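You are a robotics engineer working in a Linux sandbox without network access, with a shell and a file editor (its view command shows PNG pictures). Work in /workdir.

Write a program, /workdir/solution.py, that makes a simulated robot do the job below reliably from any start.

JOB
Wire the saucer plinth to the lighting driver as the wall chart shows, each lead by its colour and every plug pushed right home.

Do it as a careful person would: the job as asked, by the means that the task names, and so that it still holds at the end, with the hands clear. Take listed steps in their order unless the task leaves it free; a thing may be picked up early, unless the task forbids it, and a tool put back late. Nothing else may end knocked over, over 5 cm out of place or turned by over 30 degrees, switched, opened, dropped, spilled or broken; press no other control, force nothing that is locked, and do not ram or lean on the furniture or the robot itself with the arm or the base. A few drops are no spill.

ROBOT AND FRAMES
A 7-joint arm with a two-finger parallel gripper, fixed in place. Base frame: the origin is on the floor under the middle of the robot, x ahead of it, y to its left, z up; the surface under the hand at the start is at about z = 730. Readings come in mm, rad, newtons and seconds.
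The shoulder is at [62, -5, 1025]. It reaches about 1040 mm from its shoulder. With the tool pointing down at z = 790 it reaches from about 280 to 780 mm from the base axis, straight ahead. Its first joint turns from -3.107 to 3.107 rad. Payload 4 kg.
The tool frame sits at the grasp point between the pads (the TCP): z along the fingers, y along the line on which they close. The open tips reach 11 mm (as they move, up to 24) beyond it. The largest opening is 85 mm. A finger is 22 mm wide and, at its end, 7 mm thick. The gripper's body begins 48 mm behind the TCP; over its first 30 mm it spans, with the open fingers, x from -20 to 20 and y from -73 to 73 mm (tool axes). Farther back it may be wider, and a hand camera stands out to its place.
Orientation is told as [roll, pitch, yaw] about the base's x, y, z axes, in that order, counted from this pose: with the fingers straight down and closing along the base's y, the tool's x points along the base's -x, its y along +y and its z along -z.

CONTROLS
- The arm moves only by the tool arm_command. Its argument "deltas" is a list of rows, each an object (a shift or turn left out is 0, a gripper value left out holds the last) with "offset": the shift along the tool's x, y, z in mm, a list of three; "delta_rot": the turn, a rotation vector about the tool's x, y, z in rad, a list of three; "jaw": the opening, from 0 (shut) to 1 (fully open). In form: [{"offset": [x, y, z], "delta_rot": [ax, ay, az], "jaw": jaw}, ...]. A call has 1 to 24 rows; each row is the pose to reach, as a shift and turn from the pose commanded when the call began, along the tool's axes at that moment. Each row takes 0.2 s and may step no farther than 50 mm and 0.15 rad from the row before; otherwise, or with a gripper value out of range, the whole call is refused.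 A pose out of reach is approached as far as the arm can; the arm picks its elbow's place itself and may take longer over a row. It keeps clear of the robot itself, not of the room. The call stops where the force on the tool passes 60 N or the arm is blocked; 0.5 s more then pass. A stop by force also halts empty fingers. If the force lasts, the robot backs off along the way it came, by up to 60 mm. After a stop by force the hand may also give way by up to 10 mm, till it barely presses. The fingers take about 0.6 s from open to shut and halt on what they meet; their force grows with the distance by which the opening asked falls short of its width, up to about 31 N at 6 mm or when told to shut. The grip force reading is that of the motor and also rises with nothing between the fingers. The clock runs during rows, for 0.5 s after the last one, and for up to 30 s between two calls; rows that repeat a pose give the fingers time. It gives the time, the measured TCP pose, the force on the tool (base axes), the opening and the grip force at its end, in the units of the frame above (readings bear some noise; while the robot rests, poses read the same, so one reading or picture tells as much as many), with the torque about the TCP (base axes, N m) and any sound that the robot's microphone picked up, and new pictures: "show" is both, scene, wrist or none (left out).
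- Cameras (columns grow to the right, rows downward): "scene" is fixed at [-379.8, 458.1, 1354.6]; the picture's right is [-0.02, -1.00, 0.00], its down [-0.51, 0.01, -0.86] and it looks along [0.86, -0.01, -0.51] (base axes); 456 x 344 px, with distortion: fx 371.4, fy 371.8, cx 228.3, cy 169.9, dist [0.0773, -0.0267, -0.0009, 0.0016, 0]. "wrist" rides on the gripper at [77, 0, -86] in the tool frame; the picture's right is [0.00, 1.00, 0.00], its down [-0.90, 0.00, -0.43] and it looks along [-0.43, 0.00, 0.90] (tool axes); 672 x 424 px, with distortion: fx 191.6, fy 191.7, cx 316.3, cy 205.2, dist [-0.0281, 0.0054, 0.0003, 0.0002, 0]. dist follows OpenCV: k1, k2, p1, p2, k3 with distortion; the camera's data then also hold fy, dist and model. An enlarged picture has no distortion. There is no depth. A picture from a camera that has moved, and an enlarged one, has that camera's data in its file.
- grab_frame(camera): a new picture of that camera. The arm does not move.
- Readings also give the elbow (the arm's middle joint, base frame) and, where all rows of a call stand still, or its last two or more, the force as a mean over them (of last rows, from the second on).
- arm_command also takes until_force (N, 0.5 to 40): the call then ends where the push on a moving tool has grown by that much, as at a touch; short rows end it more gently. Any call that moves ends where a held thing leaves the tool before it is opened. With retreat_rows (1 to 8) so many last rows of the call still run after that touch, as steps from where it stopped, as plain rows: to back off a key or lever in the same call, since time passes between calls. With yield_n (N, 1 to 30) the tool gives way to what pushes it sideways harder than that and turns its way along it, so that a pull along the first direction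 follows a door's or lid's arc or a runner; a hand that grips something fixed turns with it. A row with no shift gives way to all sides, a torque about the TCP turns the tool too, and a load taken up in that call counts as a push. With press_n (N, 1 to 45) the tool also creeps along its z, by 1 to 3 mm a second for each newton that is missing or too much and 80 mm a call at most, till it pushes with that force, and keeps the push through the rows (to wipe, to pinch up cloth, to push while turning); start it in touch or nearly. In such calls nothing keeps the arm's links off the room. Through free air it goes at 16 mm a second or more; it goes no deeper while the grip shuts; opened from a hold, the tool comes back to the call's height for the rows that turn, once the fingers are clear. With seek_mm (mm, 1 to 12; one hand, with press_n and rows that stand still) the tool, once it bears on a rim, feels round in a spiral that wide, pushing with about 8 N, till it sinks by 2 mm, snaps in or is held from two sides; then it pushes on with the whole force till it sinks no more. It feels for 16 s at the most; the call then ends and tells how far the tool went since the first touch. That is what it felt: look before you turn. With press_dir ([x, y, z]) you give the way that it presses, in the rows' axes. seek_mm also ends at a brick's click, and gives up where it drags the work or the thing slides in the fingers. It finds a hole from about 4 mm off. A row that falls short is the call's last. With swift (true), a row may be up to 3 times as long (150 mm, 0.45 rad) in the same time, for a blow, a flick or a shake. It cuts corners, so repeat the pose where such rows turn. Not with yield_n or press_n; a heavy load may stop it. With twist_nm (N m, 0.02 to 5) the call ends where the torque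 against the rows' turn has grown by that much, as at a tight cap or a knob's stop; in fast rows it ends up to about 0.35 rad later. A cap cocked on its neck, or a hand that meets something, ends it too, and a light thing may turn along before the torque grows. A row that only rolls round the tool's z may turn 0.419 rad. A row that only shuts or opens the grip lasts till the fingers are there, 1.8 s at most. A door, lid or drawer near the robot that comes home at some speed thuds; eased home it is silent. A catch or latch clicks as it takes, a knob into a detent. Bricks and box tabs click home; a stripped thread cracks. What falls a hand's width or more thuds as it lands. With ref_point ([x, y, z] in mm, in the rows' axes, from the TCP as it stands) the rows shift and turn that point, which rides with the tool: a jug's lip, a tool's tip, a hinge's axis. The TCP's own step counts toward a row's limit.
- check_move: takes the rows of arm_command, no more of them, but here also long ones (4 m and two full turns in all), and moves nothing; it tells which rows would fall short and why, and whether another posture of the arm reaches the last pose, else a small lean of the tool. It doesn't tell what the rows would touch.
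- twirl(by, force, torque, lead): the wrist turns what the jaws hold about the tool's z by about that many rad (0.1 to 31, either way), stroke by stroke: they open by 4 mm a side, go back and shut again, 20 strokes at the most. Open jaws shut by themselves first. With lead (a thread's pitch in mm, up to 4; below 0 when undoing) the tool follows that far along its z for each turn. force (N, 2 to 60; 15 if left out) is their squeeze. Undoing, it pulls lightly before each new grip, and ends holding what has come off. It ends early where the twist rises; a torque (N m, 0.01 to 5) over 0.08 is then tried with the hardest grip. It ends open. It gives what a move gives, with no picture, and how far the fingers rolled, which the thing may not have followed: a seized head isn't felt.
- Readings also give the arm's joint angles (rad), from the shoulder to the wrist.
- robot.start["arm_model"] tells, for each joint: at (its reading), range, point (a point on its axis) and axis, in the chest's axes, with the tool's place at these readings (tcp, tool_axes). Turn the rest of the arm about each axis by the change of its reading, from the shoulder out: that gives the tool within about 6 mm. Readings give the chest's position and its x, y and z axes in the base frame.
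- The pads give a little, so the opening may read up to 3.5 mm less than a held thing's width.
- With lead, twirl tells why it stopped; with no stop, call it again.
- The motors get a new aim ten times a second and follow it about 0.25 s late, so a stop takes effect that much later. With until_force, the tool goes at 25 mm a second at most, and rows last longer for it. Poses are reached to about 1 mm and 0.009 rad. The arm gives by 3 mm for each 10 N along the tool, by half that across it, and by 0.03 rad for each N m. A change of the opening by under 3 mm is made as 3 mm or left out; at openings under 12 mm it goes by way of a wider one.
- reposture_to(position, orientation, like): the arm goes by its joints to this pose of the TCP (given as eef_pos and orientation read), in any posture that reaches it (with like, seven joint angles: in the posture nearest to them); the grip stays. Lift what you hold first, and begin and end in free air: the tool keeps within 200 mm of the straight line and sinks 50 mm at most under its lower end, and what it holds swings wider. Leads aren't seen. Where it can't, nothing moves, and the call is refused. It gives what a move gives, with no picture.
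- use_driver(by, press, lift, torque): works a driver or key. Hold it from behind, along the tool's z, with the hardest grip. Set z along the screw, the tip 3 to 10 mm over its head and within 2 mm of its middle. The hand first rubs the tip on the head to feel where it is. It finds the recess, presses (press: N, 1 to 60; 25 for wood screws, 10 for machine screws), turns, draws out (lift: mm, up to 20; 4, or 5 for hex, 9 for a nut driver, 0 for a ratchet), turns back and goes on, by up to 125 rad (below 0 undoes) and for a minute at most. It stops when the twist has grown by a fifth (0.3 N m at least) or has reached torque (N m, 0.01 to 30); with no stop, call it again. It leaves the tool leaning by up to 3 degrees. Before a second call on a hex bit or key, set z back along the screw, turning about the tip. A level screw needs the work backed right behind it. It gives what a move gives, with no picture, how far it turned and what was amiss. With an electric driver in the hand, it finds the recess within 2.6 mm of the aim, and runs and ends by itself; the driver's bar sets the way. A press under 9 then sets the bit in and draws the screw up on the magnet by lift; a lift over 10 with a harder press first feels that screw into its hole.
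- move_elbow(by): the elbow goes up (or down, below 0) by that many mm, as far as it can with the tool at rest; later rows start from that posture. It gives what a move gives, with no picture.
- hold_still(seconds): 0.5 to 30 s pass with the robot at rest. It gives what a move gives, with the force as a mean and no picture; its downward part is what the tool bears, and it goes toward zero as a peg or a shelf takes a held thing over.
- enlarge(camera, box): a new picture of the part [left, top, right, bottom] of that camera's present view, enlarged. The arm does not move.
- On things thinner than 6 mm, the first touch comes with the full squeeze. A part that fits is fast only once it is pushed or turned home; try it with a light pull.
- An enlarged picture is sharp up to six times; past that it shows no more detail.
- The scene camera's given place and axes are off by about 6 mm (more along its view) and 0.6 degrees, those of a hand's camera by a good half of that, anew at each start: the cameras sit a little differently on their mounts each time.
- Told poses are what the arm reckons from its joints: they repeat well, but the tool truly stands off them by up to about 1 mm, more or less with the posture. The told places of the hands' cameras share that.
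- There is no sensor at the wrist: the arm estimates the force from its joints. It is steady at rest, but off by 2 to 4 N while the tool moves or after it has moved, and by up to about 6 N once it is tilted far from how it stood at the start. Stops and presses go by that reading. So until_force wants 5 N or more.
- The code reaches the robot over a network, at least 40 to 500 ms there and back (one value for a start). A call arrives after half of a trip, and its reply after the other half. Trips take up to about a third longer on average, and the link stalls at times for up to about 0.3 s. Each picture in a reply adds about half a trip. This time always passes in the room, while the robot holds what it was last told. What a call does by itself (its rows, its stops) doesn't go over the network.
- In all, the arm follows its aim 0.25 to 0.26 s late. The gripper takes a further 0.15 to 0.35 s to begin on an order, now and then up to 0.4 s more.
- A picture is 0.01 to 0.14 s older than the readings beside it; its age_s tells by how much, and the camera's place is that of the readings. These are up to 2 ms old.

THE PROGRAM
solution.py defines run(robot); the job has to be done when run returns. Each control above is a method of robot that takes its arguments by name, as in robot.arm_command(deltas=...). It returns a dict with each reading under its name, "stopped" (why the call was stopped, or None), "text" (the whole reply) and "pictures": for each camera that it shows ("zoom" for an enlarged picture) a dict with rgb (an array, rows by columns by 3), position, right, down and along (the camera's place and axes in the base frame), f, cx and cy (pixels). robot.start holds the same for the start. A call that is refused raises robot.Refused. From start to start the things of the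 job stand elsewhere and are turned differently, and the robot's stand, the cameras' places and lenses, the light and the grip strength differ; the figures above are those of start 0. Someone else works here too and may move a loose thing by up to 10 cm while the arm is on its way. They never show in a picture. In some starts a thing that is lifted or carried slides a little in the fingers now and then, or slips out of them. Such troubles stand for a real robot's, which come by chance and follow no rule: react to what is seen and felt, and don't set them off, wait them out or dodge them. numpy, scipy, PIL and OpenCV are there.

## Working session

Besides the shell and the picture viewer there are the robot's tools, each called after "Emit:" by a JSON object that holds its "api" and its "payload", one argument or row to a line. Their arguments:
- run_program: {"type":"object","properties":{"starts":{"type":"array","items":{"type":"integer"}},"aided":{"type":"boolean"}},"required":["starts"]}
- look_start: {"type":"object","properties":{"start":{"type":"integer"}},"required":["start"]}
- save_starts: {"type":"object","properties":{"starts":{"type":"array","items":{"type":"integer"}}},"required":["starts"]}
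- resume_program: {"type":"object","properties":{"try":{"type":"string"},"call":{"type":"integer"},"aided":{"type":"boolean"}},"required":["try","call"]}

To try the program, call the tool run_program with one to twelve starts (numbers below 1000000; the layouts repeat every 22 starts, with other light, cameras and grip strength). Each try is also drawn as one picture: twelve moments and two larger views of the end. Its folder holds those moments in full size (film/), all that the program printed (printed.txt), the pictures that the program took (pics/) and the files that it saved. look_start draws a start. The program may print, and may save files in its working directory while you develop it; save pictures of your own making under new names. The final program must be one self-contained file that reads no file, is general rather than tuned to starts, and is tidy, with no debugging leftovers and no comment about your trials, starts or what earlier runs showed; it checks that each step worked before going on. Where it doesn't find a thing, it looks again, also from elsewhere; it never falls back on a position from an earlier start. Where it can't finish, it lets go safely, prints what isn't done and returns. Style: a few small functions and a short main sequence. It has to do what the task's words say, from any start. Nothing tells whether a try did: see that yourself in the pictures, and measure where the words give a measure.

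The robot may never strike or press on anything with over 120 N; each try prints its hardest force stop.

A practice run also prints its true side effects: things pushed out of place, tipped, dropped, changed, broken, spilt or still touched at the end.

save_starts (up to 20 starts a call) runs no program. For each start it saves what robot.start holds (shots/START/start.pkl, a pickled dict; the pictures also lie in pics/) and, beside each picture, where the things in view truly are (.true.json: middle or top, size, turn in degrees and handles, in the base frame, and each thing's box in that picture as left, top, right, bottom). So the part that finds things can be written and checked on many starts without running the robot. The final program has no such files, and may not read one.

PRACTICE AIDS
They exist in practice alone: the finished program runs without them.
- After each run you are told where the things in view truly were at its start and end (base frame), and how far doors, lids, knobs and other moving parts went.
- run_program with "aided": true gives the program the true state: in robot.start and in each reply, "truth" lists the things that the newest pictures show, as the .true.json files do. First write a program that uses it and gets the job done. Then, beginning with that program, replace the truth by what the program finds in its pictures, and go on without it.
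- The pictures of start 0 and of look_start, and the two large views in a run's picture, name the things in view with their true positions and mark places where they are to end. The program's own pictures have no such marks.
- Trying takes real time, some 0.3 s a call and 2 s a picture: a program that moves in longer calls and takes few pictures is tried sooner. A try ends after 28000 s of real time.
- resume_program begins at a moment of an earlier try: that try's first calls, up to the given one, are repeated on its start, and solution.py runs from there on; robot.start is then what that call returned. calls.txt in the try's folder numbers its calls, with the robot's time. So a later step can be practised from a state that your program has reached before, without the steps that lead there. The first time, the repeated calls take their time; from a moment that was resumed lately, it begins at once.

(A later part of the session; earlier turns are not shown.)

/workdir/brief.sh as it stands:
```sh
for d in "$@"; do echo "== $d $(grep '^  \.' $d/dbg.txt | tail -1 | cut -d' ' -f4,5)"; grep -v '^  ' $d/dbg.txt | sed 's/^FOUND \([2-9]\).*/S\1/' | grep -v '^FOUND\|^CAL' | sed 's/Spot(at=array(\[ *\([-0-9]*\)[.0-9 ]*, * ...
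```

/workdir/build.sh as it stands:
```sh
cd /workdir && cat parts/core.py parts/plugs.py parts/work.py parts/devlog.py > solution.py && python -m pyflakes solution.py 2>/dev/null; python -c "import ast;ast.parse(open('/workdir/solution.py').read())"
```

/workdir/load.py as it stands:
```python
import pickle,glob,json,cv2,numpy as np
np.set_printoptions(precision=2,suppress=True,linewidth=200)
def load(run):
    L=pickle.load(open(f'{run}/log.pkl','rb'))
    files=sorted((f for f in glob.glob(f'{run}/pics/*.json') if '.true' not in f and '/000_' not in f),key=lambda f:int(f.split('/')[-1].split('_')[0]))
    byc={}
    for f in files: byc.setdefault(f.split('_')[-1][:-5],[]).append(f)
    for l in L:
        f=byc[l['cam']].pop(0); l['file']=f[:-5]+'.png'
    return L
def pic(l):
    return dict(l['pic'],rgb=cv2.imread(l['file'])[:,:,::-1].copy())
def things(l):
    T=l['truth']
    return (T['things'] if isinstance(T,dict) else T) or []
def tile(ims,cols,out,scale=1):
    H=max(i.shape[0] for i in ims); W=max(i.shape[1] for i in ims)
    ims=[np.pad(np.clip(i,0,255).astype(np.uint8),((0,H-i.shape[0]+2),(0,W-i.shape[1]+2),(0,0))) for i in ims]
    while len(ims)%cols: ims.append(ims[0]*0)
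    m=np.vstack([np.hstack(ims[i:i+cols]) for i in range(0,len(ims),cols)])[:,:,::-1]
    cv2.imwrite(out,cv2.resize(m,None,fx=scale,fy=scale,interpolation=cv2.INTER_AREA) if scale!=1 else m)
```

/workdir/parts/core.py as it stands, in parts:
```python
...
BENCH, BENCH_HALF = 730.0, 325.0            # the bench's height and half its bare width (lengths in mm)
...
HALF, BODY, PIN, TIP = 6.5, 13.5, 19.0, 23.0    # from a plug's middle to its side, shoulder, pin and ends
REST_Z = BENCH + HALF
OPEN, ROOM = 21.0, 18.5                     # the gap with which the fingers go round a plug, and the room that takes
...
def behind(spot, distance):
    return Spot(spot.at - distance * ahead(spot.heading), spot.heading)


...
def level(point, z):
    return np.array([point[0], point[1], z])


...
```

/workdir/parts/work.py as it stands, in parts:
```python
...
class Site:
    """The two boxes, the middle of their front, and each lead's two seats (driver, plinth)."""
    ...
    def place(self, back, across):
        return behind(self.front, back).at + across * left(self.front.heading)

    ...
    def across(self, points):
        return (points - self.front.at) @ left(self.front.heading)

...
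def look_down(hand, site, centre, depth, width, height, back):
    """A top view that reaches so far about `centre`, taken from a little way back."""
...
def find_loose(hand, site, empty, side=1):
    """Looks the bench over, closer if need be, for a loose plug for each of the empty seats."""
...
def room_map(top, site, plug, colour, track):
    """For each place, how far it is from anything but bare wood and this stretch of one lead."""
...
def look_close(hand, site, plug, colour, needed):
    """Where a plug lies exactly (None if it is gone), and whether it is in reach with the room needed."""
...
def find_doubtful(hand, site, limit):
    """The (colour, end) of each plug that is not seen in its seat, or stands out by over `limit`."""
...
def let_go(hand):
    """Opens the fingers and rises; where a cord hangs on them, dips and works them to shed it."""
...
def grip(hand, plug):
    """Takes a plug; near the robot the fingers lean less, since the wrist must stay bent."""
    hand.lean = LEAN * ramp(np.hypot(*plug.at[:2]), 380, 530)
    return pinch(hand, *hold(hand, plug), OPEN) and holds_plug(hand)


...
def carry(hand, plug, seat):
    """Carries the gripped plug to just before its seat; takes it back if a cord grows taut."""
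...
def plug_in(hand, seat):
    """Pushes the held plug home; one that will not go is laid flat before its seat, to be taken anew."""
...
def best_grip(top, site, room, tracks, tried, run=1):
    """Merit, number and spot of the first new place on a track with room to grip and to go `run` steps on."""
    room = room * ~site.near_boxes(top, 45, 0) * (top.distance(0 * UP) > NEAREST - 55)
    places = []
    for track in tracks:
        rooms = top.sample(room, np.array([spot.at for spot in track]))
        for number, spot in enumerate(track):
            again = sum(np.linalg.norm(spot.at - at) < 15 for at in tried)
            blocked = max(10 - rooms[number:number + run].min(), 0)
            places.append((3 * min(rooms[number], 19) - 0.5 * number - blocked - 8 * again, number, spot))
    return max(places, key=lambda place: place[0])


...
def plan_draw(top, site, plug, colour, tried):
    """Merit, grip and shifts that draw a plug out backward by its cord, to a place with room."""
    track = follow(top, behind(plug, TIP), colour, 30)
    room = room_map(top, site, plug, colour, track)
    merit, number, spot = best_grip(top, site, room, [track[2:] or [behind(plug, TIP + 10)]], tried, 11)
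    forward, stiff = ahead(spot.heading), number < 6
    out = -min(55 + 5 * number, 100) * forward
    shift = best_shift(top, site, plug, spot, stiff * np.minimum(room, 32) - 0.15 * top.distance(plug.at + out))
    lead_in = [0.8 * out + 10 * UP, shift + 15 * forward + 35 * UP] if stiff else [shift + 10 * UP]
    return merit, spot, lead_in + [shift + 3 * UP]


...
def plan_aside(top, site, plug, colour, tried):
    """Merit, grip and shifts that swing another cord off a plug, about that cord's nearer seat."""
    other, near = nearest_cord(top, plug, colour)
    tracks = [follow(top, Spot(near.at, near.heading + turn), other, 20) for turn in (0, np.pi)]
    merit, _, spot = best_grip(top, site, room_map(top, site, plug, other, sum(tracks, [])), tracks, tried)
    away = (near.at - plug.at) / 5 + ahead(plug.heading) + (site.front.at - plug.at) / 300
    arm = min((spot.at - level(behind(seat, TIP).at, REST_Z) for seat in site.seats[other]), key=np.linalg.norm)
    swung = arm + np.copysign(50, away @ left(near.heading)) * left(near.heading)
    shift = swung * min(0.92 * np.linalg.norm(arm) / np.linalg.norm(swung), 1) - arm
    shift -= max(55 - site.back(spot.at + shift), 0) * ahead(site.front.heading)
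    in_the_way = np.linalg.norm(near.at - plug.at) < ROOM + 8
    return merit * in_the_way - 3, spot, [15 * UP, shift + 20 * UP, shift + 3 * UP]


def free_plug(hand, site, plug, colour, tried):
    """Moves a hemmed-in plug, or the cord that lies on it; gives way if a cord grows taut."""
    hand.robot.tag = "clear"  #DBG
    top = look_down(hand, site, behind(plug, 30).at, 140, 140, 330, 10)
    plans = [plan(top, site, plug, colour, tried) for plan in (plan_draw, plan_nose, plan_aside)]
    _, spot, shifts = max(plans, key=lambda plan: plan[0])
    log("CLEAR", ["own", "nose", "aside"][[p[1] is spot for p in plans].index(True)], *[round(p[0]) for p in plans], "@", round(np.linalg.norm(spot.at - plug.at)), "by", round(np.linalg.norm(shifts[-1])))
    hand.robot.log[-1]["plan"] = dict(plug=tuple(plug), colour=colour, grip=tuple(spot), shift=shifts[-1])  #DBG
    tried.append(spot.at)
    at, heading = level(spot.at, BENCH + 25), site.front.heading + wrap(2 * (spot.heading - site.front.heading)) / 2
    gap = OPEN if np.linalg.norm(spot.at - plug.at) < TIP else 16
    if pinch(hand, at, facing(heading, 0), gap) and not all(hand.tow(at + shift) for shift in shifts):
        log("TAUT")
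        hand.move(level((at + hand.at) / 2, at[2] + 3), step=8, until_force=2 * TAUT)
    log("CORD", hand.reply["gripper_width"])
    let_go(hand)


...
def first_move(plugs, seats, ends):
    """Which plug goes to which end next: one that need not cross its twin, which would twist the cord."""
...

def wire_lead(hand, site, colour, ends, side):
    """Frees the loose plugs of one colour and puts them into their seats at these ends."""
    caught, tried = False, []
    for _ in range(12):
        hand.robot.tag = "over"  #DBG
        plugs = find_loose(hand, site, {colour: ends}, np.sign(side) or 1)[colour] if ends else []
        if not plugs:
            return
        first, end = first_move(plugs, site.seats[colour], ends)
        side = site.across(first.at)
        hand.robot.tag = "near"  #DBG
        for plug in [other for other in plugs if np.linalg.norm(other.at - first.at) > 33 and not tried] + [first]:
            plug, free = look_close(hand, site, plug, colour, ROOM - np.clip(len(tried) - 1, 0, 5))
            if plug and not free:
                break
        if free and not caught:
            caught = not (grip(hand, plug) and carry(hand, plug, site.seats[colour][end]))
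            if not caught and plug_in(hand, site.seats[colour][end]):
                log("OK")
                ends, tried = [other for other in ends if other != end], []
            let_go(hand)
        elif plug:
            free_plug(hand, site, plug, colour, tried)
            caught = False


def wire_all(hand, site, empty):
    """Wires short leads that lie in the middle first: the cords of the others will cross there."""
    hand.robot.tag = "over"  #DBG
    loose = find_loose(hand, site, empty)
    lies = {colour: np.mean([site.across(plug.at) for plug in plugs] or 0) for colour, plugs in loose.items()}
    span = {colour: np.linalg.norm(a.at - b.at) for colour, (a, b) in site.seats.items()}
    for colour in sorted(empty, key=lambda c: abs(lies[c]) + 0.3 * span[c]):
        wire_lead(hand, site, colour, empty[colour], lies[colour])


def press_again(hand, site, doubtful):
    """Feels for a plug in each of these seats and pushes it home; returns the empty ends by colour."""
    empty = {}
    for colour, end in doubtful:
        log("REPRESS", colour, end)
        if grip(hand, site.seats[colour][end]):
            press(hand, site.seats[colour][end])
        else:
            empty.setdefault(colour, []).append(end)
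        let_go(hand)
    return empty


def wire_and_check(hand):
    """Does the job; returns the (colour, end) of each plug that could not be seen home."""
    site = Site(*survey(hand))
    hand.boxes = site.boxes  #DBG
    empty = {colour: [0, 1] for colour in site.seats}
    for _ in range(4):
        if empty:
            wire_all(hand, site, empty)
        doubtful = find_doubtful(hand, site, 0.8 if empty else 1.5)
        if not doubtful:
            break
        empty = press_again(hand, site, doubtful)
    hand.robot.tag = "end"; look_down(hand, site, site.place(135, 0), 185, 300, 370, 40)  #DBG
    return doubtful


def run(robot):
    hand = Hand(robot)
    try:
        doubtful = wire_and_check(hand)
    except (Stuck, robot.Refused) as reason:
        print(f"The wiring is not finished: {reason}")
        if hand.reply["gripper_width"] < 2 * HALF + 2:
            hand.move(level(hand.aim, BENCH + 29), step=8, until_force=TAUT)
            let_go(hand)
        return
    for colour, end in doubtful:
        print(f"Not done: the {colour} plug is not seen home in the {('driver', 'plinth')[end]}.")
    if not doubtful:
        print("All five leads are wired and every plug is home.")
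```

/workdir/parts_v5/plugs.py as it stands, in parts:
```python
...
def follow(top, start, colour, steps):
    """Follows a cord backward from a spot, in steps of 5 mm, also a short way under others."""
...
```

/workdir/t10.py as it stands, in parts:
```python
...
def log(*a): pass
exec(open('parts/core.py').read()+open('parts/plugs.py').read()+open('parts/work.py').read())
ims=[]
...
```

```bash
cd /workdir; python - <<'E'
p='parts/work.py'; s=open(p).read()
s=s.replace("< 15 for at in tried)","< 15 for _, at in tried)")
s=s.replace('''    return merit * in_the_way - 3, spot,''','''    return merit * in_the_way - 3 - 0.4 * max(30 - np.linalg.norm(shift), 0), spot,''')
a=s.index("def free_plug"); b=s.index("    at, heading = level(spot.at, BENCH + 25)")
s=s[:a]+'''def free_plug(hand, site, plug, colour, tried, means=(plan_draw, plan_nose, plan_aside)):
    """Moves a hemmed-in plug, or the cord that lies on it; gives way if a cord grows taut."""
    hand.robot.tag = "clear"  #DBG
    top = look_down(hand, site, behind(plug, 50).at, 160, 140, 330, 0)
    plans = {plan: plan(top, site, plug, colour, tried) for plan in means}
    best = max(plans, key=lambda plan: plans[plan][0] - 8 * sum(plan is used for used, _ in tried))
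    _, spot, shifts = plans[best]
    log("CLEAR", best.__name__[5:], *[round(p[0]) for p in plans.values()], "@", round(np.linalg.norm(spot.at - plug.at)), "by", round(np.linalg.norm(shifts[-1])))
    hand.robot.log[-1]["plan"] = dict(plug=tuple(plug), colour=colour, grip=tuple(spot), shift=shifts[-1])  #DBG
    tried.append((best, spot.at))
'''+s[b:]
s=s.replace('''    track = follow(top, behind(plug, TIP), colour, 30)
    room = room_map(top, site, plug, colour, track)''','''    track = follow(top, behind(plug, TIP), colour, 38)
    room = room_map(top, site, plug, colour, track)''')
old=s[s.index("def wire_lead"):s.index("def press_again")]
new='''def wire_lead(hand, site, colour, ends, side):
    """Frees the loose plugs of one colour and puts them into their seats at these ends."""
    misses, tried = 0, []
    for _ in range(12):
        hand.robot.tag = "over"  #DBG
        plugs = find_loose(hand, site, {colour: ends}, np.sign(side) or 1)[colour] if ends else []
        if not plugs:
            return
        first, end = first_move(plugs, site.seats[colour], ends)
        seat, side = site.seats[colour][end], site.across(first.at)
        hand.robot.tag = "near"  #DBG
        for plug in [other for other in plugs if np.linalg.norm(other.at - first.at) > 33 and not tried] + [first]:
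            plug, free = look_close(hand, site, plug, colour, ROOM - np.clip(len(tried) - 1, 0, 5))
            if plug and not free:
                break
        if free and misses < 2:
            if not (grip(hand, plug) and carry(hand, plug, seat)):
                misses = 2
            elif plug_in(hand, seat):
                log("OK")
                ends, misses, tried = [other for other in ends if other != end], 0, []
            else:
                misses += 1
            let_go(hand)
        elif plug:
            free_plug(hand, site, plug, colour, tried)
            misses = 0


def make_way(hand, site, loose, order):
    """Draws back the plugs that lie before the sockets of earlier leads, whose cords would trap them."""
    for count, colour in enumerate(order):
        traps = [level(behind(seat, 45).at, REST_Z) for earlier in order[:count] for seat in site.seats[earlier]]
        for plug in loose[colour]:
            if any(np.linalg.norm(plug.at - trap) < 45 for trap in traps):
                hand.robot.tag = "near"  #DBG
                plug, _ = look_close(hand, site, plug, colour, ROOM)
                if plug:
                    free_plug(hand, site, plug, colour, [], [plan_draw])


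def wire_all(hand, site, empty):
    """Wires short leads that lie in the middle first: the cords of the others will cross there."""
    hand.robot.tag = "over"  #DBG
    loose = find_loose(hand, site, empty)
    lies = {colour: np.mean([site.across(plug.at) for plug in plugs] or 0) for colour, plugs in loose.items()}
    span = {colour: np.linalg.norm(a.at - b.at) for colour, (a, b) in site.seats.items()}
    order = sorted(empty, key=lambda colour: abs(lies[colour]) + 0.3 * span[colour])
    make_way(hand, site, loose, order)
    log("ORDER", *[c[0] for c in order])
    for colour in order:
        wire_lead(hand, site, colour, empty[colour], lies[colour])


'''
s=s.replace(old,new)
old=s[s.index("    for _ in range(4):\n        if empty:"):s.index("def run(robot)")]
new='''    for _ in range(3):
        if empty:
            wire_all(hand, site, empty)
        doubtful = find_doubtful(hand, site, 0.8 if empty else 1.5)
        if not doubtful:
            return []
        empty = press_again(hand, site, doubtful)
    return find_doubtful(hand, site, 1.5)


'''
s=s.replace(old,new)
s=s.replace('''        doubtful = wire_and_check(hand)
''','''        doubtful = wire_and_check(hand)
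        hand.robot.tag = "end"; site = Site(*hand.boxes); look_down(hand, site, site.place(135, 0), 185, 300, 370, 40)  #DBG
''')
open(p,'w').write(s)
E
sh build.sh; cat t10.py
```

```text
# replay the freeing plans and close looks on logged pictures
from load import *
import sys,re
def log(*a): pass
exec(open('parts/core.py').read()+open('parts/plugs.py').read()+open('parts/work.py').read())
ims=[]
for arg in sys.argv[1:]:
    run,_,sel=arg.partition('@'); L=load('runs/'+run); D=open(f'runs/{run}/dbg.txt').read()
    for i,l in enumerate(L):
        if l['tag']!='clear' or 'plan' not in l or (sel and str(i) not in sel.split(',')): continue
        site=Site(*[Spot(*b) for b in l['hand']['boxes']]); plug=Spot(*l['plan']['plug'])
        colour=l['plan'].get('colour') or re.search(r'clear index %d\nCLEAR (\w+)'%i,D)[1]
        top=TopView(View(pic(l),l['hand']['mount']),Spot(behind(plug,40).at,site.front.heading),(-140,140,-140,140),1)
        plans=[f(top,site,plug,colour,[]) for f in (plan_draw,plan_nose,plan_aside)]
        im=np.ascontiguousarray(top.rgb.astype(np.uint8)); px=lambda q: tuple(int(v) for v in top.cells(level(q,REST_Z))[::-1])
        best=max(plans,key=lambda p:p[0])
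        for p in plans:
            col=(255,0,255) if p is best else (60,60,60)
            cv2.circle(im,px(p[1].at),8,col,1); cv2.arrowedLine(im,px(p[1].at),px(p[1].at+p[2][-1]),col,1)
        cv2.circle(im,px(plug.at),2,(0,0,0),-1)
        im=np.ascontiguousarray(im[::-1,::-1]); cv2.putText(im,f"{run[4:]} {i} {colour[0]} {plans[0][0]:.0f} {plans[1][0]:.0f} {plans[2][0]:.0f}",(4,274),0,0.45,(0,0,0),1); ims.append(im)
tile(ims,min(5,len(ims)),'my/m.png')
```

```bash
cd /workdir; sed -i 's/160, 140, 330, 0)/160, 140, 330, 20)/' parts/work.py; sh build.sh
```

```text
(no output)
```

Emit:
{"api": "run_program", "payload": {
  "starts": [139,127,128,130,131,143]
}}

```text
start 139: the program ran to its end; ended at 875 s after 386 calls; force stops 0; side effects: none; picture: runs/016_start139/film.png
truly, at the start (base frame, mm): green lead middle [398.0, 471.0, 733.0]; green plug middle [519.0, 444.0, 736.0], turned -111.0 degrees; green plug middle [505.0, 407.0, 736.0], turned -111.0 degrees; red lead middle [354.0, 366.0, 733.0]; red plug middle [478.0, 364.0, 736.0], turned -100.0 degrees; red plug middle [471.0, 325.0, 736.0], turned -100.0 degrees; white lead middle [321.0, 290.0, 732.0]; white plug middle [444.0, 271.0, 736.0], turned -108.0 degrees; white plug middle [432.0, 233.0, 736.0], turned -108.0 degrees; blue lead middle [358.0, 110.0, 733.0]; blue plug middle [487.0, 140.0, 736.0], turned -84.0 degrees; blue plug middle [474.0, 102.0, 736.0], turned -84.0 degrees; yellow lead middle [389.0, 53.0, 733.0]; yellow plug middle [512.0, 41.0, 736.0], turned -103.0 degrees; yellow plug middle [503.0, 2.0, 736.0], turned -103.0 degrees; spacer middle [425.0, -160.0, 743.0], turned -90.0 degrees
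truly, at the end (base frame, mm): green lead middle [457.0, 158.0, 745.0]; green plug middle [551.0, 305.0, 756.0], turned -90.0 degrees; green plug middle [551.0, 11.0, 756.0], turned -90.0 degrees; red lead middle [463.0, 267.0, 744.0]; red plug middle [551.0, 419.0, 756.0], turned -89.0 degrees; red plug middle [551.0, 126.0, 756.0], turned -91.0 degrees; white lead middle [439.0, 182.0, 740.0]; white plug middle [551.0, 267.0, 756.0], turned -90.0 degrees; white plug middle [551.0, 87.0, 756.0], turned -90.0 degrees; blue lead middle [477.0, 206.0, 741.0]; blue plug middle [551.0, 381.0, 757.0], turned -89.0 degrees; blue plug middle [551.0, 50.0, 756.0], turned -92.0 degrees; yellow lead middle [436.0, 251.0, 742.0]; yellow plug middle [551.0, 343.0, 756.0], turned -89.0 degrees; yellow plug middle [551.0, 163.0, 756.0], turned -90.0 degrees
All five leads are wired and every plug is home.

start 127: the program ran to its end; ended at 1006 s after 457 calls; force stops 0; side effects: none; picture: runs/016_start127/film.png
truly, at the start (base frame, mm): green lead middle [-15.0, 599.0, 733.0]; green plug middle [68.0, 692.0, 736.0], turned -51.0 degrees; green plug middle [93.0, 661.0, 736.0], turned -51.0 degrees; red lead middle [94.0, 504.0, 733.0]; red plug middle [196.0, 575.0, 736.0], turned -64.0 degrees; red plug middle [213.0, 539.0, 736.0], turned -64.0 degrees; white lead middle [173.0, 385.0, 732.0]; white plug middle [246.0, 486.0, 736.0], turned -45.0 degrees; white plug middle [274.0, 457.0, 736.0], turned -45.0 degrees; blue lead middle [285.0, 290.0, 733.0]; blue plug middle [311.0, 411.0, 736.0], turned -23.0 degrees; blue plug middle [349.0, 398.0, 736.0], turned -20.0 degrees; yellow lead middle [269.0, 253.0, 734.0]; yellow plug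 middle [351.0, 343.0, 736.0], turned -55.0 degrees; yellow plug middle [381.0, 311.0, 736.0], turned -48.0 degrees; crew cabin middle [-59.0, 752.0, 775.0], turned -45.0 degrees
truly, at the end (base frame, mm): green lead middle [282.0, 435.0, 746.0]; green plug middle [244.0, 605.0, 757.0], turned -45.0 degrees; green plug middle [452.0, 398.0, 756.0], turned -46.0 degrees; red lead middle [209.0, 512.0, 742.0]; red plug middle [165.0, 685.0, 756.0], turned -42.0 degrees; red plug middle [371.0, 478.0, 756.0], turned -47.0 degrees; white lead middle [257.0, 446.0, 740.0]; white plug middle [272.0, 578.0, 756.0], turned -43.0 degrees; white plug middle [398.0, 451.0, 756.0], turned -46.0 degrees; blue lead middle [264.0, 498.0, 742.0]; blue plug middle [191.0, 659.0, 756.0], turned -46.0 degrees; blue plug middle [426.0, 424.0, 756.0], turned -45.0 degrees; yellow lead middle [205.0, 484.0, 742.0]; yellow plug middle [218.0, 632.0, 756.0], turned -45.0 degrees; yellow plug middle [345.0, 505.0, 756.0], turned -45.0 degrees
All five leads are wired and every plug is home.

start 128: the program ran to its end; ended at 715 s after 381 calls; force stops 0; side effects: none; picture: runs/016_start128/film.png
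truly, at the start (base frame, mm): green lead middle [72.0, 564.0, 733.0]; green plug middle [182.0, 646.0, 736.0], turned -60.0 degrees; green plug middle [173.0, 601.0, 736.0], turned -50.0 degrees; red lead middle [149.0, 538.0, 733.0]; red plug middle [254.0, 598.0, 736.0], turned -67.0 degrees; red plug middle [273.0, 564.0, 736.0], turned -71.0 degrees; white lead middle [210.0, 429.0, 732.0]; white plug middle [291.0, 524.0, 736.0], turned -49.0 degrees; white plug middle [317.0, 493.0, 736.0], turned -49.0 degrees; blue lead middle [289.0, 333.0, 732.0]; blue plug middle [382.0, 417.0, 736.0], turned -57.0 degrees; blue plug middle [404.0, 383.0, 736.0], turned -57.0 degrees; yellow lead middle [335.0, 190.0, 732.0]; yellow plug middle [395.0, 298.0, 736.0], turned -38.0 degrees; yellow plug middle [427.0, 274.0, 736.0], turned -38.0 degrees; spacer middle [509.0, 141.0, 743.0], turned -45.0 degrees
truly, at the end (base frame, mm): green lead middle [354.0, 442.0, 742.0]; green plug middle [315.0, 605.0, 756.0], turned -45.0 degrees; green plug middle [523.0, 397.0, 757.0], turned -45.0 degrees; red lead middle [293.0, 526.0, 747.0]; red plug middle [235.0, 685.0, 756.0], turned -44.0 degrees; red plug middle [442.0, 478.0, 756.0], turned -46.0 degrees; white lead middle [325.0, 436.0, 738.0]; white plug middle [342.0, 578.0, 756.0], turned -44.0 degrees; white plug middle [469.0, 451.0, 756.0], turned -46.0 degrees; blue lead middle [327.0, 484.0, 744.0]; blue plug middle [262.0, 659.0, 756.0], turned -44.0 degrees; blue plug middle [496.0, 425.0, 756.0], turned -46.0 degrees; yellow lead middle [286.0, 480.0, 743.0]; yellow plug middle [289.0, 632.0, 756.0], turned -45.0 degrees; yellow plug middle [416.0, 505.0, 756.0], turned -45.0 degrees
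All five leads are wired and every plug is home.

start 130: the program ran to its end; ended at 879 s after 447 calls; force stops 0; side effects: none; picture: runs/016_start130/film.png
truly, at the start (base frame, mm): green lead middle [29.0, 516.0, 734.0]; green plug middle [80.0, 632.0, 736.0], turned -27.0 degrees; green plug middle [107.0, 608.0, 736.0], turned -29.0 degrees; red lead middle [74.0, 495.0, 733.0]; red plug middle [153.0, 593.0, 736.0], turned -44.0 degrees; red plug middle [179.0, 563.0, 736.0], turned -47.0 degrees; white lead middle [168.0, 400.0, 732.0]; white plug middle [237.0, 504.0, 736.0], turned -43.0 degrees; white plug middle [266.0, 476.0, 736.0], turned -43.0 degrees; blue lead middle [182.0, 314.0, 732.0]; blue plug middle [278.0, 394.0, 736.0], turned -59.0 degrees; blue plug middle [298.0, 360.0, 736.0], turned -59.0 degrees; yellow lead middle [293.0, 288.0, 732.0]; yellow plug middle [372.0, 384.0, 736.0], turned -49.0 degrees; yellow plug middle [399.0, 354.0, 736.0], turned -49.0 degrees; rover middle [-186.0, 624.0, 746.0], turned -37.0 degrees
truly, at the end (base frame, mm): green lead middle [282.0, 434.0, 746.0]; green plug middle [245.0, 605.0, 756.0], turned -45.0 degrees; green plug middle [452.0, 398.0, 756.0], turned -46.0 degrees; red lead middle [210.0, 515.0, 744.0]; red plug middle [165.0, 685.0, 756.0], turned -43.0 degrees; red plug middle [372.0, 478.0, 756.0], turned -46.0 degrees; white lead middle [257.0, 431.0, 741.0]; white plug middle [272.0, 579.0, 756.0], turned -45.0 degrees; white plug middle [399.0, 451.0, 756.0], turned -45.0 degrees; blue lead middle [263.0, 487.0, 740.0]; blue plug middle [191.0, 659.0, 756.0], turned -46.0 degrees; blue plug middle [425.0, 425.0, 756.0], turned -47.0 degrees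; yellow lead middle [202.0, 486.0, 742.0]; yellow plug middle [218.0, 632.0, 756.0], turned -44.0 degrees; yellow plug middle [345.0, 505.0, 756.0], turned -45.0 degrees
All five leads are wired and every plug is home.

start 131: the program ran to its end; ended at 707 s after 374 calls; force stops 0; side effects: none; picture: runs/016_start131/film.png
truly, at the start (base frame, mm): green lead middle [39.0, 545.0, 733.0]; green plug middle [109.0, 648.0, 736.0], turned -43.0 degrees; green plug middle [138.0, 620.0, 736.0], turned -43.0 degrees; red lead middle [96.0, 484.0, 733.0]; red plug middle [190.0, 565.0, 736.0], turned -58.0 degrees; red plug middle [211.0, 531.0, 736.0], turned -58.0 degrees; white lead middle [174.0, 458.0, 732.0]; white plug middle [276.0, 529.0, 736.0], turned -64.0 degrees; white plug middle [293.0, 493.0, 736.0], turned -64.0 degrees; blue lead middle [290.0, 289.0, 735.0]; blue plug middle [314.0, 411.0, 736.0], turned -23.0 degrees; blue plug middle [352.0, 397.0, 736.0], turned -22.0 degrees; yellow lead middle [268.0, 268.0, 733.0]; yellow plug middle [376.0, 327.0, 737.0], turned -72.0 degrees; yellow plug middle [391.0, 289.0, 736.0], turned -66.0 degrees; spacer middle [484.0, 187.0, 743.0], turned -45.0 degrees
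truly, at the end (base frame, mm): green lead middle [282.0, 435.0, 746.0]; green plug middle [245.0, 605.0, 757.0], turned -45.0 degrees; green plug middle [452.0, 398.0, 756.0], turned -46.0 degrees; red lead middle [199.0, 519.0, 741.0]; red plug middle [164.0, 686.0, 756.0], turned -44.0 degrees; red plug middle [372.0, 478.0, 756.0], turned -46.0 degrees; white lead middle [252.0, 438.0, 738.0]; white plug middle [272.0, 578.0, 756.0], turned -45.0 degrees; white plug middle [399.0, 451.0, 756.0], turned -45.0 degrees; blue lead middle [250.0, 483.0, 745.0]; blue plug middle [191.0, 659.0, 756.0], turned -44.0 degrees; blue plug middle [425.0, 424.0, 756.0], turned -46.0 degrees; yellow lead middle [203.0, 486.0, 741.0]; yellow plug middle [218.0, 632.0, 756.0], turned -45.0 degrees; yellow plug middle [345.0, 505.0, 756.0], turned -45.0 degrees
All five leads are wired and every plug is home.

start 143: the program ran to its end; ended at 765 s after 359 calls; force stops 0; side effects: none; picture: runs/016_start143/film.png
truly, at the start (base frame, mm): green lead middle [102.0, 514.0, 733.0]; green plug middle [162.0, 623.0, 736.0], turned -38.0 degrees; green plug middle [194.0, 598.0, 736.0], turned -38.0 degrees; red lead middle [203.0, 422.0, 733.0]; red plug middle [244.0, 538.0, 736.0], turned -26.0 degrees; red plug middle [280.0, 522.0, 736.0], turned -32.0 degrees; white lead middle [241.0, 396.0, 733.0]; white plug middle [320.0, 492.0, 736.0], turned -49.0 degrees; white plug middle [347.0, 462.0, 736.0], turned -48.0 degrees; blue lead middle [353.0, 356.0, 732.0]; blue plug middle [421.0, 461.0, 736.0], turned -42.0 degrees; blue plug middle [451.0, 434.0, 736.0], turned -42.0 degrees; yellow lead middle [395.0, 258.0, 732.0]; yellow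 plug middle [493.0, 334.0, 736.0], turned -62.0 degrees; yellow plug middle [512.0, 299.0, 736.0], turned -62.0 degrees; spacer middle [509.0, 141.0, 743.0], turned -45.0 degrees
truly, at the end (base frame, mm): green lead middle [352.0, 434.0, 743.0]; green plug middle [315.0, 605.0, 756.0], turned -45.0 degrees; green plug middle [523.0, 398.0, 756.0], turned -46.0 degrees; red lead middle [275.0, 512.0, 741.0]; red plug middle [235.0, 686.0, 756.0], turned -44.0 degrees; red plug middle [442.0, 478.0, 756.0], turned -46.0 degrees; white lead middle [356.0, 445.0, 743.0]; white plug middle [343.0, 578.0, 756.0], turned -44.0 degrees; white plug middle [470.0, 451.0, 756.0], turned -45.0 degrees; blue lead middle [321.0, 485.0, 745.0]; blue plug middle [262.0, 659.0, 756.0], turned -45.0 degrees; blue plug middle [497.0, 424.0, 756.0], turned -45.0 degrees; yellow lead middle [271.0, 488.0, 743.0]; yellow plug middle [288.0, 632.0, 756.0], turned -45.0 degrees; yellow plug middle [416.0, 505.0, 756.0], turned -45.0 degrees
All five leads are wired and every plug is home.
```

```bash
cd /workdir; sh brief.sh runs/016_* | cut -c1-2500; grep -c thud runs/016_*/dbg.txt
```

```text
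== runs/016_start127 456 1005.6
r h0.4 0.91 33.5|CLEAR draw 57 @ 33 by 55|w6.0|b h1.2 0.88 34.4|CLEAR draw 47 @ 33 by 28|w6.0|g h0.6 0.91 34.8|CLEAR draw 57 @ 33 by 55|w6.0|ORDER w r b y g|w h0.7 0.89 35.0|w h0.7 0.89 34.5|P -0.4; w h0.7 0.9 54.7|P -0.7; r h0.5 0.91 41.6|r h0.4 0.92 48.8|P 0.2; r h0.0 0.91 44.1|P 0.3; b h1.1 0.76 6.5|CLEAR draw 57 30 50 @ 33 by 56|w5.5|b h1.2 0.88 28.2|P 0.7; b h0.8 0.9 14.8|CLEAR draw 57 29 52 @ 33 by 55|w6.0|b h1.0 0.89 15.3|CLEAR aside 57 29 52 @ 30 by 47|w2.8|b h1.0 0.89 19.3|P -0.6; y h-0.0 0.92 250.0|y h-0.7 0.92 11.0|CLEAR nose 41 55 51 @ 16 by 25|w13.1|y h-0.7 0.92 13.3|CLEAR aside 40 55 51 @ 29 by 30|TAUT|w1.6|y h-0.6 0.92 14.0|CLEAR nose 39 56 43 @ 8 by 21|w12.9|y h-0.6 0.92 27.6|P 4.7?|PP 2.0?|LAID|y h1.0 0.92 33.8|P 5.6?|PP 4.1?|LAID|y h1.0 0.92 33.3|CLEAR draw 40 -11 -7 @ 161 by 100|w2.1|y h1.0 0.88 7.5|CLEAR aside 48 18 50 @ 35 by 39|w1.2|y h1.0 0.88 11.7|CLEAR draw 54 56 52 @ 68 by 90|w2.3|y h0.2 0.92 250.0|P 0.6; y h1.3 0.94 20.3|P 0.7; g h0.6 0.88 45.8|g h0.8 0.91 44.1|P -0.8; g h2.1 0.89 10.1|CLEAR aside 30 51 51 @ 34 by 30|w1.2|g h2.2 0.89 22.8|P 0.7
GAPS r0.5 b0.0 y0.7 g0.4 w0.5 r0.5 b0.9 y0.5 g-0.0 w0.4|REPRESS blue 1|P -1.6?|PP -2.0?
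GAPS r0.9 b0.2 y0.5 g0.4 w0.9 r0.5 b-0.2 y0.7 g0.0 w0.5|
== runs/016_start128 380 715.2
r h0.3 0.92 31.7|CLEAR draw 57 @ 33 by 55|w6.1|b h0.5 0.9 33.8|CLEAR draw 57 @ 33 by 55|w2.0|g h0.5 0.91 29.3|CLEAR draw 57 @ 33 by 55|w5.4|ORDER w r b y g|w h0.7 0.88 34.0|w h0.7 0.88 35.4|P -0.6; w h1.2 0.89 56.4|P -0.8; r h0.6 0.91 34.6|r h0.3 0.92 31.8|P -1.0; r h0.4 0.92 58.2|P -0.0; b h0.5 0.93 10.9|CLEAR draw 52 43 51 @ 83 by 73|w2.0|b h0.7 0.89 20.9|P -1.3; b h0.7 0.86 14.3|CLEAR draw 57 22 52 @ 33 by 19|w2.4|b h0.9 0.9 19.2|P -1.1; y h0.6 0.92 250.0|y h1.2 0.92 18.3|CLEAR draw 57 32 52 @ 33 by 55|w6.1|y h1.2 0.91 48.3|P 0.9; y h-0.7 0.92 250.0|P 1.1; S2|S3|S4|S5|S6|S7|S8|S9|g h1.4 0.9 46.8|g h1.8 0.73 2.1|CLEAR aside 38 10 49 @ 36 by 26|TAUT|w1.7|g h1.8 0.77 2.8|CLEAR draw 36 17 43 @ 182 by 69|w1.7|g h1.8 0.92 8.4|CLEAR aside 46 34 51 @ 34 by 48|TAUT|w1.7|g h1.7 0.9 12.6|CLEAR nose 4 41 50 @ 8 by 26|w13.3|g h1.9 0.89 19.5|P -0.7; g h2.2 0.89 29.9|P -1.2
GAPS r0.5 b0.0 y1.4 g-0.2 w0.4 r0.4 b0.0 y0.0 g-0.2 w0.0|REPRESS yellow 0|P -0.9?|PP -3.2?
GAPS r0.2 b-0.2 y-0.4 g-0.5 w0.0 r0.0 b-0.4 y-0.4 g-0.4 w-0.2|
== runs/016_start130 446 878.5
r h0.7 0.91 33.0|CLEAR draw 57 @ 33 by 54|w6.1|y h0.7 0.92 35.5|CLEAR draw 57 @ 33 by 55|w6.1|y h0.7 0.92 48.8|CLEAR draw 57 @ 33 by 52|w6.1|ORDER w b r y g|w h0.8 0.89 35.0|w h0.8 0.89 34.0|P -0.1; w h0.8 0.89 250.0|NOCARRY 2 12.8 [0.1, 0.5, 0.3]|w h0.5 0.89 250.0|CLEAR draw 57 56 -3 @ 33 by 55|w6.1|w h0.1 0.88 47.2|P 1.9?|PP -1.4; S2|S3|S4|S5|S6|S7|S8|S9|b h0.5 0.89 31.4|b h0.5 0.7 4.6|CLEAR draw 52 20 50 @ 88 by 80|w1.7|b h0.2 0.89 10.3|CLEAR aside 57 31 52 @ 33 by 50|w2.0|HOOKED [212.5 429.4 826.8] [3.3, 1.1, -0.8]|b h0.3 0.85 15.4|CLEAR nose 56 52 50 @ 8 by 28|w12.8|b h0.5 0.88 26.4|P -0.5; b h1.5 0.88 23.6|NOCARRY 3 12.8 [1.8, 2.0, -1.7]|b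 h1.6 0.88 24.1|CLEAR nose 48 56 54 @ 8 by 17|TAUT|w13.3|b h1.7 0.88 23.1|P -1.3; r h0.7 0.82 4.3|CLEAR draw 57 25 52 @ 33 by 55|w2.9|r h0.8 0.92 29.0|P 0.8; r h0.1 0.91 31.1|P 0.2; y h0.7 0.92 250.0|y h1.0 0.89 11.2|CLEAR draw 51 41 50 @ 93 by 100|w2.9|y h0.9 0.92 16.3|CLEAR aside 57 24 52 @ 30 by 49|TAUT|w2.3|y h0.9 0.92 19.4|P -1.1; y h-0.4 0.91 72.1|P 0.7; g h1.0 0.9 27.8|g h1.0 0.91 22.1|P -0.4; g h2.1 0.89 9.3|CLEAR aside 42 43 50 @ 37 by 41|w2.0|g h2.2 0.89 29.3|P 3.2?|PP -3.3
GAPS r0.4 b0.0 y0.7 g0.0 w1.4 r0.5 b0.5 y0.7 g0.5 w0.0|REPRESS white 0|P -0.8?|PP -1.4?
GAPS r0.4 b-0.2 y0.4 g0.0 w-0.2 r0.7 b0.7 y0.5 g0.5 w0.4|
== runs/016_start131 373 707.0
r h0.5 0.91 26.7|CLEAR draw 57 @ 33 by 58|w6.0|b h1.1 0.9 33.7|CLEAR draw 57 @ 33 by 55|w6.0|b h1.1 0.89 49.3|CLEAR draw 51 @ 33 by 50|w6.0|g h0.8 0.91 34.5|CLEAR draw 57 @ 33 by 55|w6.4|g h0.8 0.91 47.7|CLEAR draw 57 @ 33 by 55|w6.0|ORDER w r b y g|w h0.4 0.88 34.4|w h0.4 0.88 33.7|P -0.7; w h0.4 0.88 54.4|P -0.4; r h0.8 0.92 32.7|r h0.5 0.92 28.9|P -1.4; r h0.1 0.92 33.7|P -0.9; b h1.2 0.89 27.5|b h1.2 0.89 38.0|P -0.6; b h0.9 0.9 17.1|CLEAR draw 57 31 52 @ 33 by 56|w6.4|b h1.5 0.88 19.9|P -0.3; y h-0.0 0.92 250.0|y h-0.6 0.92 12.1|CLEAR nose 40 55 51 @ 12 by 23|w12.7|y h-0.6 0.92 11.9|CLEAR nose 40 56 48 @ 8 by 22|w13.3|y h-0.5 0.91 14.6|CLEAR aside 17 56 46 @ 28 by 16|TAUT|w1.6|y h-0.4 0.91 12.5|CLEAR nose 32 55 36 @ 12 by 23|w13.3|y h-0.5 0.9 30.8|P 5.0?|PP -0.9; y h-0.6 0.91 250.0|P 1.6; g h0.6 0.91 51.6|g h0.4 0.87 11.3|CLEAR draw 56 53 52 @ 38 by 61|w2.0|g h0.4 0.91 50.5|P 0.2; g h2.2 0.88 15.3|CLEAR nose 42 55 52 @ 12 by 22|w13.3|g h2.3 0.88 27.5|P 1.5
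GAPS r0.5 b0.2 y0.4 g0.2 w0.5 r0.5 b0.7 y0.4 g0.2 w0.0|
== runs/016_start139 382 874.2
b h0.1 0.9 33.2|CLEAR draw 57 @ 33 by 48|w5.9|r h-0.1 0.92 33.6|CLEAR draw 57 @ 33 by 55|TAUT|w0.0|y h-0.2 0.92 34.0|CLEAR draw 57 @ 33 by 55|w5.9|g h-0.3 0.9 26.3|CLEAR draw 57 @ 33 by 56|w5.9|g h-0.3 0.9 40.0|CLEAR draw 57 @ 33 by 55|w5.9|ORDER w b r y g|w h-0.3 0.88 35.0|w h-0.3 0.88 33.5|P 0.4; w h-0.2 0.88 68.1|P -0.6; b h0.0 0.9 38.0|b h0.2 0.9 25.2|P 1.6?|PP -3.5; b h0.0 0.9 38.0|P 0.0; r h-0.1 0.86 8.2|CLEAR draw 57 13 52 @ 33 by 55|w2.0|r h-0.0 0.92 29.0|P -0.7; r h-0.7 0.91 37.7|P 0.4; y h-0.3 0.92 52.9|y h-0.9 0.9 16.1|CLEAR nose 36 40 38 @ 8 by 50|LANDED [ 0.62  0.89 23.3 ]|w22.8|y h-0.8 0.9 15.5|CLEAR aside 36 -19 37 @ 84 by 39|w1.7|y h-0.7 0.92 16.5|CLEAR draw 39 -19 -7 @ 168 by 100|w2.6|y h0.0 0.83 2.5|CLEAR draw 54 25 51 @ 68 by 90|w2.6|y h0.0 0.92 19.6|P 0.4; y h-1.0 0.92 56.4|P -0.6; g h-0.4 0.89 34.2|g h-0.3 0.9 34.6|P 1.1?|PP -4.1; g h1.3 0.88 8.8|CLEAR aside 41 44 51 @ 33 by 39|w1.7|g h1.5 0.88 29.7|P 5.9?|PP -2.2; HOOKED [550.7 308.4 773.4] [-1.2, -0.7, 0.9]
GAPS r0.3 b0.0 y0.3 g1.0 w0.3 r0.5 b0.2 y0.3 g0.0 w1.0|REPRESS green 0|P -0.3?|PP -1.9?|HOOKED [550.8 307.2 776.2] [-0.7, -0.8, 0.8]|REPRESS white 1|P -1.0?|PP -2.0?
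GAPS r0.5 b0.0 y0.5 g0.0 w0.5 r0.5 b0.5 y0.5 g0.3 w0.3|
== runs/016_start143 358 764.7
r h1.0 0.91 32.6|CLEAR draw 57 @ 33 by 52|w6.0|b h0.8 0.9 34.5|CLEAR draw 57 @ 33 by 55|w6.0|b h0.8 0.9 36.5|CLEAR draw 57 @ 33 by 55|w6.0|y h0.4 0.92 32.7|CLEAR draw 57 @ 33 by 55|w2.4|ORDER w r b g y|w h0.7 0.89 35.5|w h0.7 0.89 34.5|P -0.8; w h0.7 0.89 47.5|P 0.5; S2|S3|S4|S5|S6|S7|S8|S9|r h1.3 0.73 0.0|CLEAR aside 48 4 51 @ 30 by 45|w1.6|r h1.2 0.91 20.5|P -1.0; r h1.5 0.91 250.0|P -0.3; b h0.7 0.9 20.9|b h0.7 0.89 13.6|CLEAR draw 57 35 45 @ 33 by 56|w6.0|b h0.7 0.89 36.7|P 1.6; b h1.0 0.79 11.8|CLEAR draw 52 6 43 @ 78 by 100|w2.0|b h1.1 0.89 25.2|P -0.3; g h0.9 0.91 34.0|g h0.9 0.91 16.6|CLEAR draw 57 22 52 @ 33 by 55|w6.0|g h0.9 0.91 41.5|P -0.5; g h2.1 0.89 15.0|CLEAR nose 38 55 52 @ 16 by 24|w12.8|g h2.2 0.89 28.0|P -0.6; y h0.6 0.92 51.3|y h0.5 0.92 47.6|P -1.1; y h-0.4 0.92 33.6|P 1.0
GAPS r0.2 b-0.4 y0.4 g-0.2 w0.2 r0.5 b1.4 y0.5 g0.0 w-0.2|REPRESS blue 1|P -1.4?|PP -2.9?
GAPS r0.5 b0.4 y0.5 g0.0 w0.5 r0.4 b0.0 y0.5 g0.4 w0.2|
runs/016_start127/dbg.txt:0
runs/016_start128/dbg.txt:0
runs/016_start130/dbg.txt:0
runs/016_start131/dbg.txt:0
runs/016_start139/dbg.txt:0
runs/016_start143/dbg.txt:0
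```

```bash
cd /workdir; cat seq.py; grep "pic .* push\|pic .* clear\|pic .* check" runs/016_start127/dbg.txt | awk '{print $2,$4,$6}' | tr '\n' ';'; echo;  grep "pic .* push\|pic .* clear\|pic .* check" runs/016_start139/dbg.txt | awk '{print $2,$4,$6}' | tr '\n' ';'; n=$(grep -n HOOKED runs/016_start139/dbg.txt | head -1 | cut -d: -f1); sed -n "$((n-8)),$((n+6))p" runs/016_start139/dbg.txt | cut -c1-200
```

```text
# the overviews of one run, laid out on the bench
from load import *
import sys
exec(open('parts/core.py').read())
ims=[]
for arg in sys.argv[1:]:
    run,_,sel=arg.partition('@'); L=load('runs/'+run)
    O=[(i,l) for i,l in enumerate(L) if l['tag'] in('over','end','clear') and l['cam']=='zoom']
    if sel=='end': O=O[-1:]
    elif sel: a,b=map(int,sel.split(':')); O=[o for o in O if a<=o[0]<=b]
    for i,a in O:
        d,p=[Spot(*x) for x in a['hand']['boxes']]; o=level((d.at+p.at)/2,736.5); F=np.array([-ahead(d.heading),-left(d.heading)])
        pts=grid(o,*F,(-30,300,-330,330),1.7)
        im=np.ascontiguousarray(View(pic(a),a['hand']['mount']).colours(pts).astype(np.uint8))
        px=lambda q: tuple(int(v) for v in (((q-pts[0,0])@F.T)/1.7)[::-1])
        if 'plan' in a:
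            P=a['plan']; cv2.circle(im,px(P['grip'][0]),4,(0,0,0),1); cv2.arrowedLine(im,px(P['plug'][0]),px(P['plug'][0]+P['shift']),(255,0,255),1)
        cv2.putText(im,f"{run[4:]} {i} n{a['n']}",(4,im.shape[0]-6),0,0.45,(255,0,255),1); ims.append(im)
tile(ims,min(4,len(ims)),'my/m.png')
26 clear 11;39 clear 13;52 clear 15;78 push 20;96 push 24;114 push 28;130 push 31;141 clear 35;163 push 38;172 clear 41;189 clear 45;213 push 49;224 clear 53;239 clear 56;255 clear 59;277 push 62;298 push 66;312 clear 70;328 clear 74;345 clear 78;368 push 82;386 push 86;404 push 90;413 clear 93;435 push 96;440 check 97;442 check 98;447 push 99;453 check 100;455 check 101;
27 clear 11;40 clear 13;53 clear 15;66 clear 17;79 clear 19;103 push 23;119 push 26;137 push 30;154 push 33;165 clear 37;187 push 40;203 push 43;214 clear 47;225 clear 50;240 clear 53;256 clear 57;277 push 60;293 push 63;313 push 68;323 clear 71;345 push 74;354 check 75;356 check 76;361 push 77;373 push 78;379 check 79;381 check 80;  pic 345 zoom push index 74
  . 346 794.5 [539.2, 305.7, 777.2] [-0.002, -0.206, 0.0] F [-2.6, -0.3, 1.1] w 12.9 40.8 q [1.613, 2.314, -0.754, 0.014] {'stopped': 'stopped in row 7: the force on the tool changed by as much as was
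PUSH 22 5.9 None
  . 347 797.6 [547.3, 305.5, 774.3] [0.002, -0.129, 0.004] F [-28.7, -5.3, 11.9] w 12.9 41.3 q [1.51, 2.327, -0.881, 0.009] {'heard': 'snap'} 
PUSH 38 -2.2 snap
OK
  . 348 799.5 [550.8, 309.0, 773.1] [0.002, -0.131, 0.006] F [-27.8, -1.1, 10.2] w 23.1 0.5 q [1.494, 2.328, -0.885, 0.003]  
  . 349 801.0 [550.7, 308.4, 773.4] [0.002, -0.129, 0.006] F [-1.2, -0.7, 0.9] w 22.8 0.1 q [1.496, 2.335, -0.881, 0.0] {'stopped': 'stopped in row 1: the force on the tool changed by as much as was a
HOOKED [550.7 308.4 773.4] [-1.2, -0.7, 0.9]
  . 350 803.2 [551.3, 311.4, 787.0] [-0.005, -0.11, 0.004] F [-1.3, -0.3, 1.2] w 22.8 0.5 q [1.454, 2.365, -0.946, -0.033] {'stopped': 'stopped in row 3: the force on the tool changed by as much as wa
  . 351 804.9 [551.3, 311.3, 786.7] [-0.007, -0.11, 0.004] F [0.2, -0.4, 1.3] w 0.0 33.2 q [1.456, 2.365, -0.944, -0.033] {'stopped': 'stopped in row 3: the held thing left the tool; the commanded pos
  . 352 810.4 [547.6, 316.0, 897.2] [-0.005, -0.112, 0.004] F [0.3, -0.1, -0.2] w 0.0 32.8 q [1.354, 2.487, -1.162, -0.127]  
  . 353 811.6 [561.3, 343.7, 923.0] [-0.002, -0.002, 0.004] F [0.5, -0.5, 0.7] w 0.0 33.0 q [1.049, 2.498, -1.429, -0.227]  
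  pic 354 zoom check index 75
  . 355 815.5 [562.3, 88.3, 923.8] [0.002, -0.002, 0.005] F [-0.8, 0.6, 1.2] w 0.0 33.5 q [1.489, 2.58, -1.222, 0.291]  
```

```bash
cd /workdir; cat runs/01[2-6]*/dbg.txt | grep -o "{'.*}" | python -c "
import sys,re,collections
c=collections.Counter()
for l in sys.stdin:
    try: d=eval(l)
    except: continue
    for k,v in d.items():
        if k=='stops so far': continue
        c[(re.sub(r'\d+','N',k),re.sub(r'\d+','N',v)[:70])]+=1
for k,v in c.most_common(): print(v,k)
"; grep -h -B1 "^PUSH 38" runs/01[3-6]*/dbg.txt | grep '^  \.' | grep -vc "'stopped'";  grep -h -B1 "^PUSH 38" runs/01[3-6]*/dbg.txt | grep -c '^  \.'; python seq.py 016_start127@9:84
```

```text
14
75Traceback (most recent call last):
  File "<string>", line 9, in <module>
    c[(re.sub(r'\d+','N',k),re.sub(r'\d+','N',v)[:70])]+=1
                            ~~~~~~^^^^^^^^^^^^^^
    return _compile(pattern, flags).sub(repl, string, count)
           ~~~~~~~~~~~~~~~~~~~~~~~~~~~~^^^^^^^^^^^^^^^^^^^^^
TypeError: expected string or bytes-like object, got 'list'
```

```bash
cd /workdir; cat runs/01[2-6]*/dbg.txt | grep '^  \.' | grep -o "{'.*}" | python -c "
import sys,re,collections
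c=collections.Counter()
for l in sys.stdin:
    try: d=eval(l)
    except: continue
    for k,v in d.items():
        if k=='stops so far': continue
        c[(re.sub(r'\d+','N',k),re.sub(r'\d+','N',str(v))[:70])]+=1
for k,v in c.most_common(): print(v,k)
"; grep -h -B1 "^PUSH 38" runs/01[3-6]*/dbg.txt | grep '^  \.' | grep -v "'stopped'" | cut -c1-150 | head -14
```

```text
527 ('out of reach, approached as far as the arm can', 'row N (row N: joint N, N at its end (N is at the shoulder); short by N')
489 ('stopped in row N', 'the force on the tool changed by as much as was asked; the commanded p')
485 ('stopped', 'stopped in row N: the force on the tool changed by as much as was aske')
263 ('heard', 'snap')
66 ('out of reach, approached as far as the arm can', 'row N (row N: joint N at its end (N is at the shoulder); short by N.N')
62 ('out of reach, approached as far as the arm can', 'row N (row N: joint N at its end (N is at the shoulder); short by N.N ')
6 ('stopped', 'stopped in row N: the held thing left the tool; the commanded pose is ')
6 ('stopped in row N', 'the held thing left the tool; the commanded pose is now the measured o')
4 ('stopped', 'stopped in row N: the force on the tool changed by as much as was ask')
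1 ('stopped', 'stopped in row N: the force on the tool passed its limit at N N (the ')
1 ('stopped in row N', 'the force on the tool passed its limit at N N (the readings are from ')
1 ('stopped', 'stopped in row N: the arm was blocked; the commanded pose is now the ')
1 ('stopped in row N', 'the arm was blocked; the commanded pose is now the measured one')
1 ('heard', 'thud')
  . 314 542.0 [383.6, 602.4, 774.3] [-0.012, -0.169, 0.791] F [-18.8, -26.8, 7.9] w 13.3 30.9 q [1.031, -2.196, -1.096, -0.796] {'heard': 'snap'} 
  . 327 562.7 [409.3, 574.3, 776.9] [-0.011, -0.171, 0.79] F [-21.9, -25.6, 13.8] w 13.3 31.1 q [1.1, -2.21, -1.058, -0.763]  
  . 336 576.5 [564.4, 420.6, 777.6] [-0.009, -0.173, 0.787] F [-26.0, -19.4, 14.9] w 13.3 31.2 q [1.192, -2.211, -1.002, -0.45]  
  . 283 582.1 [546.7, -25.0, 777.8] [0.0, -0.178, 0.0] F [-34.2, 0.0, 17.7] w 12.9 40.9 q [1.878, -2.032, -0.698, -0.892]  
  . 171 288.9 [248.8, 664.0, 776.3] [-0.012, -0.18, 0.792] F [-17.0, -30.8, 7.0] w 13.3 39.8 q [0.983, -2.337, -1.075, -0.949] {'heard': 'snap'} 
  . 41 75.2 [545.2, 167.5, 775.8] [-0.003, -0.187, 0.01] F [-32.3, -2.5, 9.6] w 13.2 32.6 q [1.824, 2.162, -0.689, 0.469] {'heard': 'snap'} 
  . 304 561.9 [544.5, 206.0, 776.1] [-0.005, -0.169, 0.01] F [-32.7, -10.3, 9.1] w 12.7 32.1 q [1.705, 1.367, 1.15, 1.716] {'heard': 'snap'} 
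  . 108 180.3 [403.1, 438.7, 776.2] [-0.011, -0.18, 0.789] F [-20.6, -24.2, 8.4] w 12.7 37.6 q [1.628, -2.231, -0.74, -0.848] {'heard': 'snap'} 
  . 339 573.7 [249.1, 593.1, 776.9] [-0.009, -0.181, 0.787] F [-17.1, -34.4, 11.7] w 12.7 37.5 q [1.33, -2.265, -0.929, -1.096] {'stops so far': '1, t
  . 348 586.8 [303.6, 540.1, 777.7] [-0.014, -0.176, 0.792] F [-17.7, -29.1, 14.0] w 13.1 37.8 q [1.463, -2.244, -0.86, -1.033] {'stops so far': '1, t
  . 361 604.0 [431.9, 413.4, 777.1] [-0.008, -0.176, 0.787] F [-21.1, -25.2, 10.1] w 12.7 38.1 q [1.625, -2.053, -0.866, -0.883] {'stops so far': '1, 
  . 195 393.8 [439.5, 404.7, 774.7] [-0.003, -0.178, 0.789] F [-23.0, -23.2, 10.0] w 13.0 39.4 q [1.634, -2.058, -0.843, -0.859] {'heard': 'snap'} 
  . 347 797.6 [547.3, 305.5, 774.3] [0.002, -0.129, 0.004] F [-28.7, -5.3, 11.9] w 12.9 41.3 q [1.51, 2.327, -0.881, 0.009] {'heard': 'snap'} 
  . 363 830.5 [547.0, 305.8, 777.7] [-0.007, -0.129, 0.002] F [-29.3, -4.9, 16.5] w 13.2 40.6 q [1.501, 2.381, -0.871, -0.035]  
```

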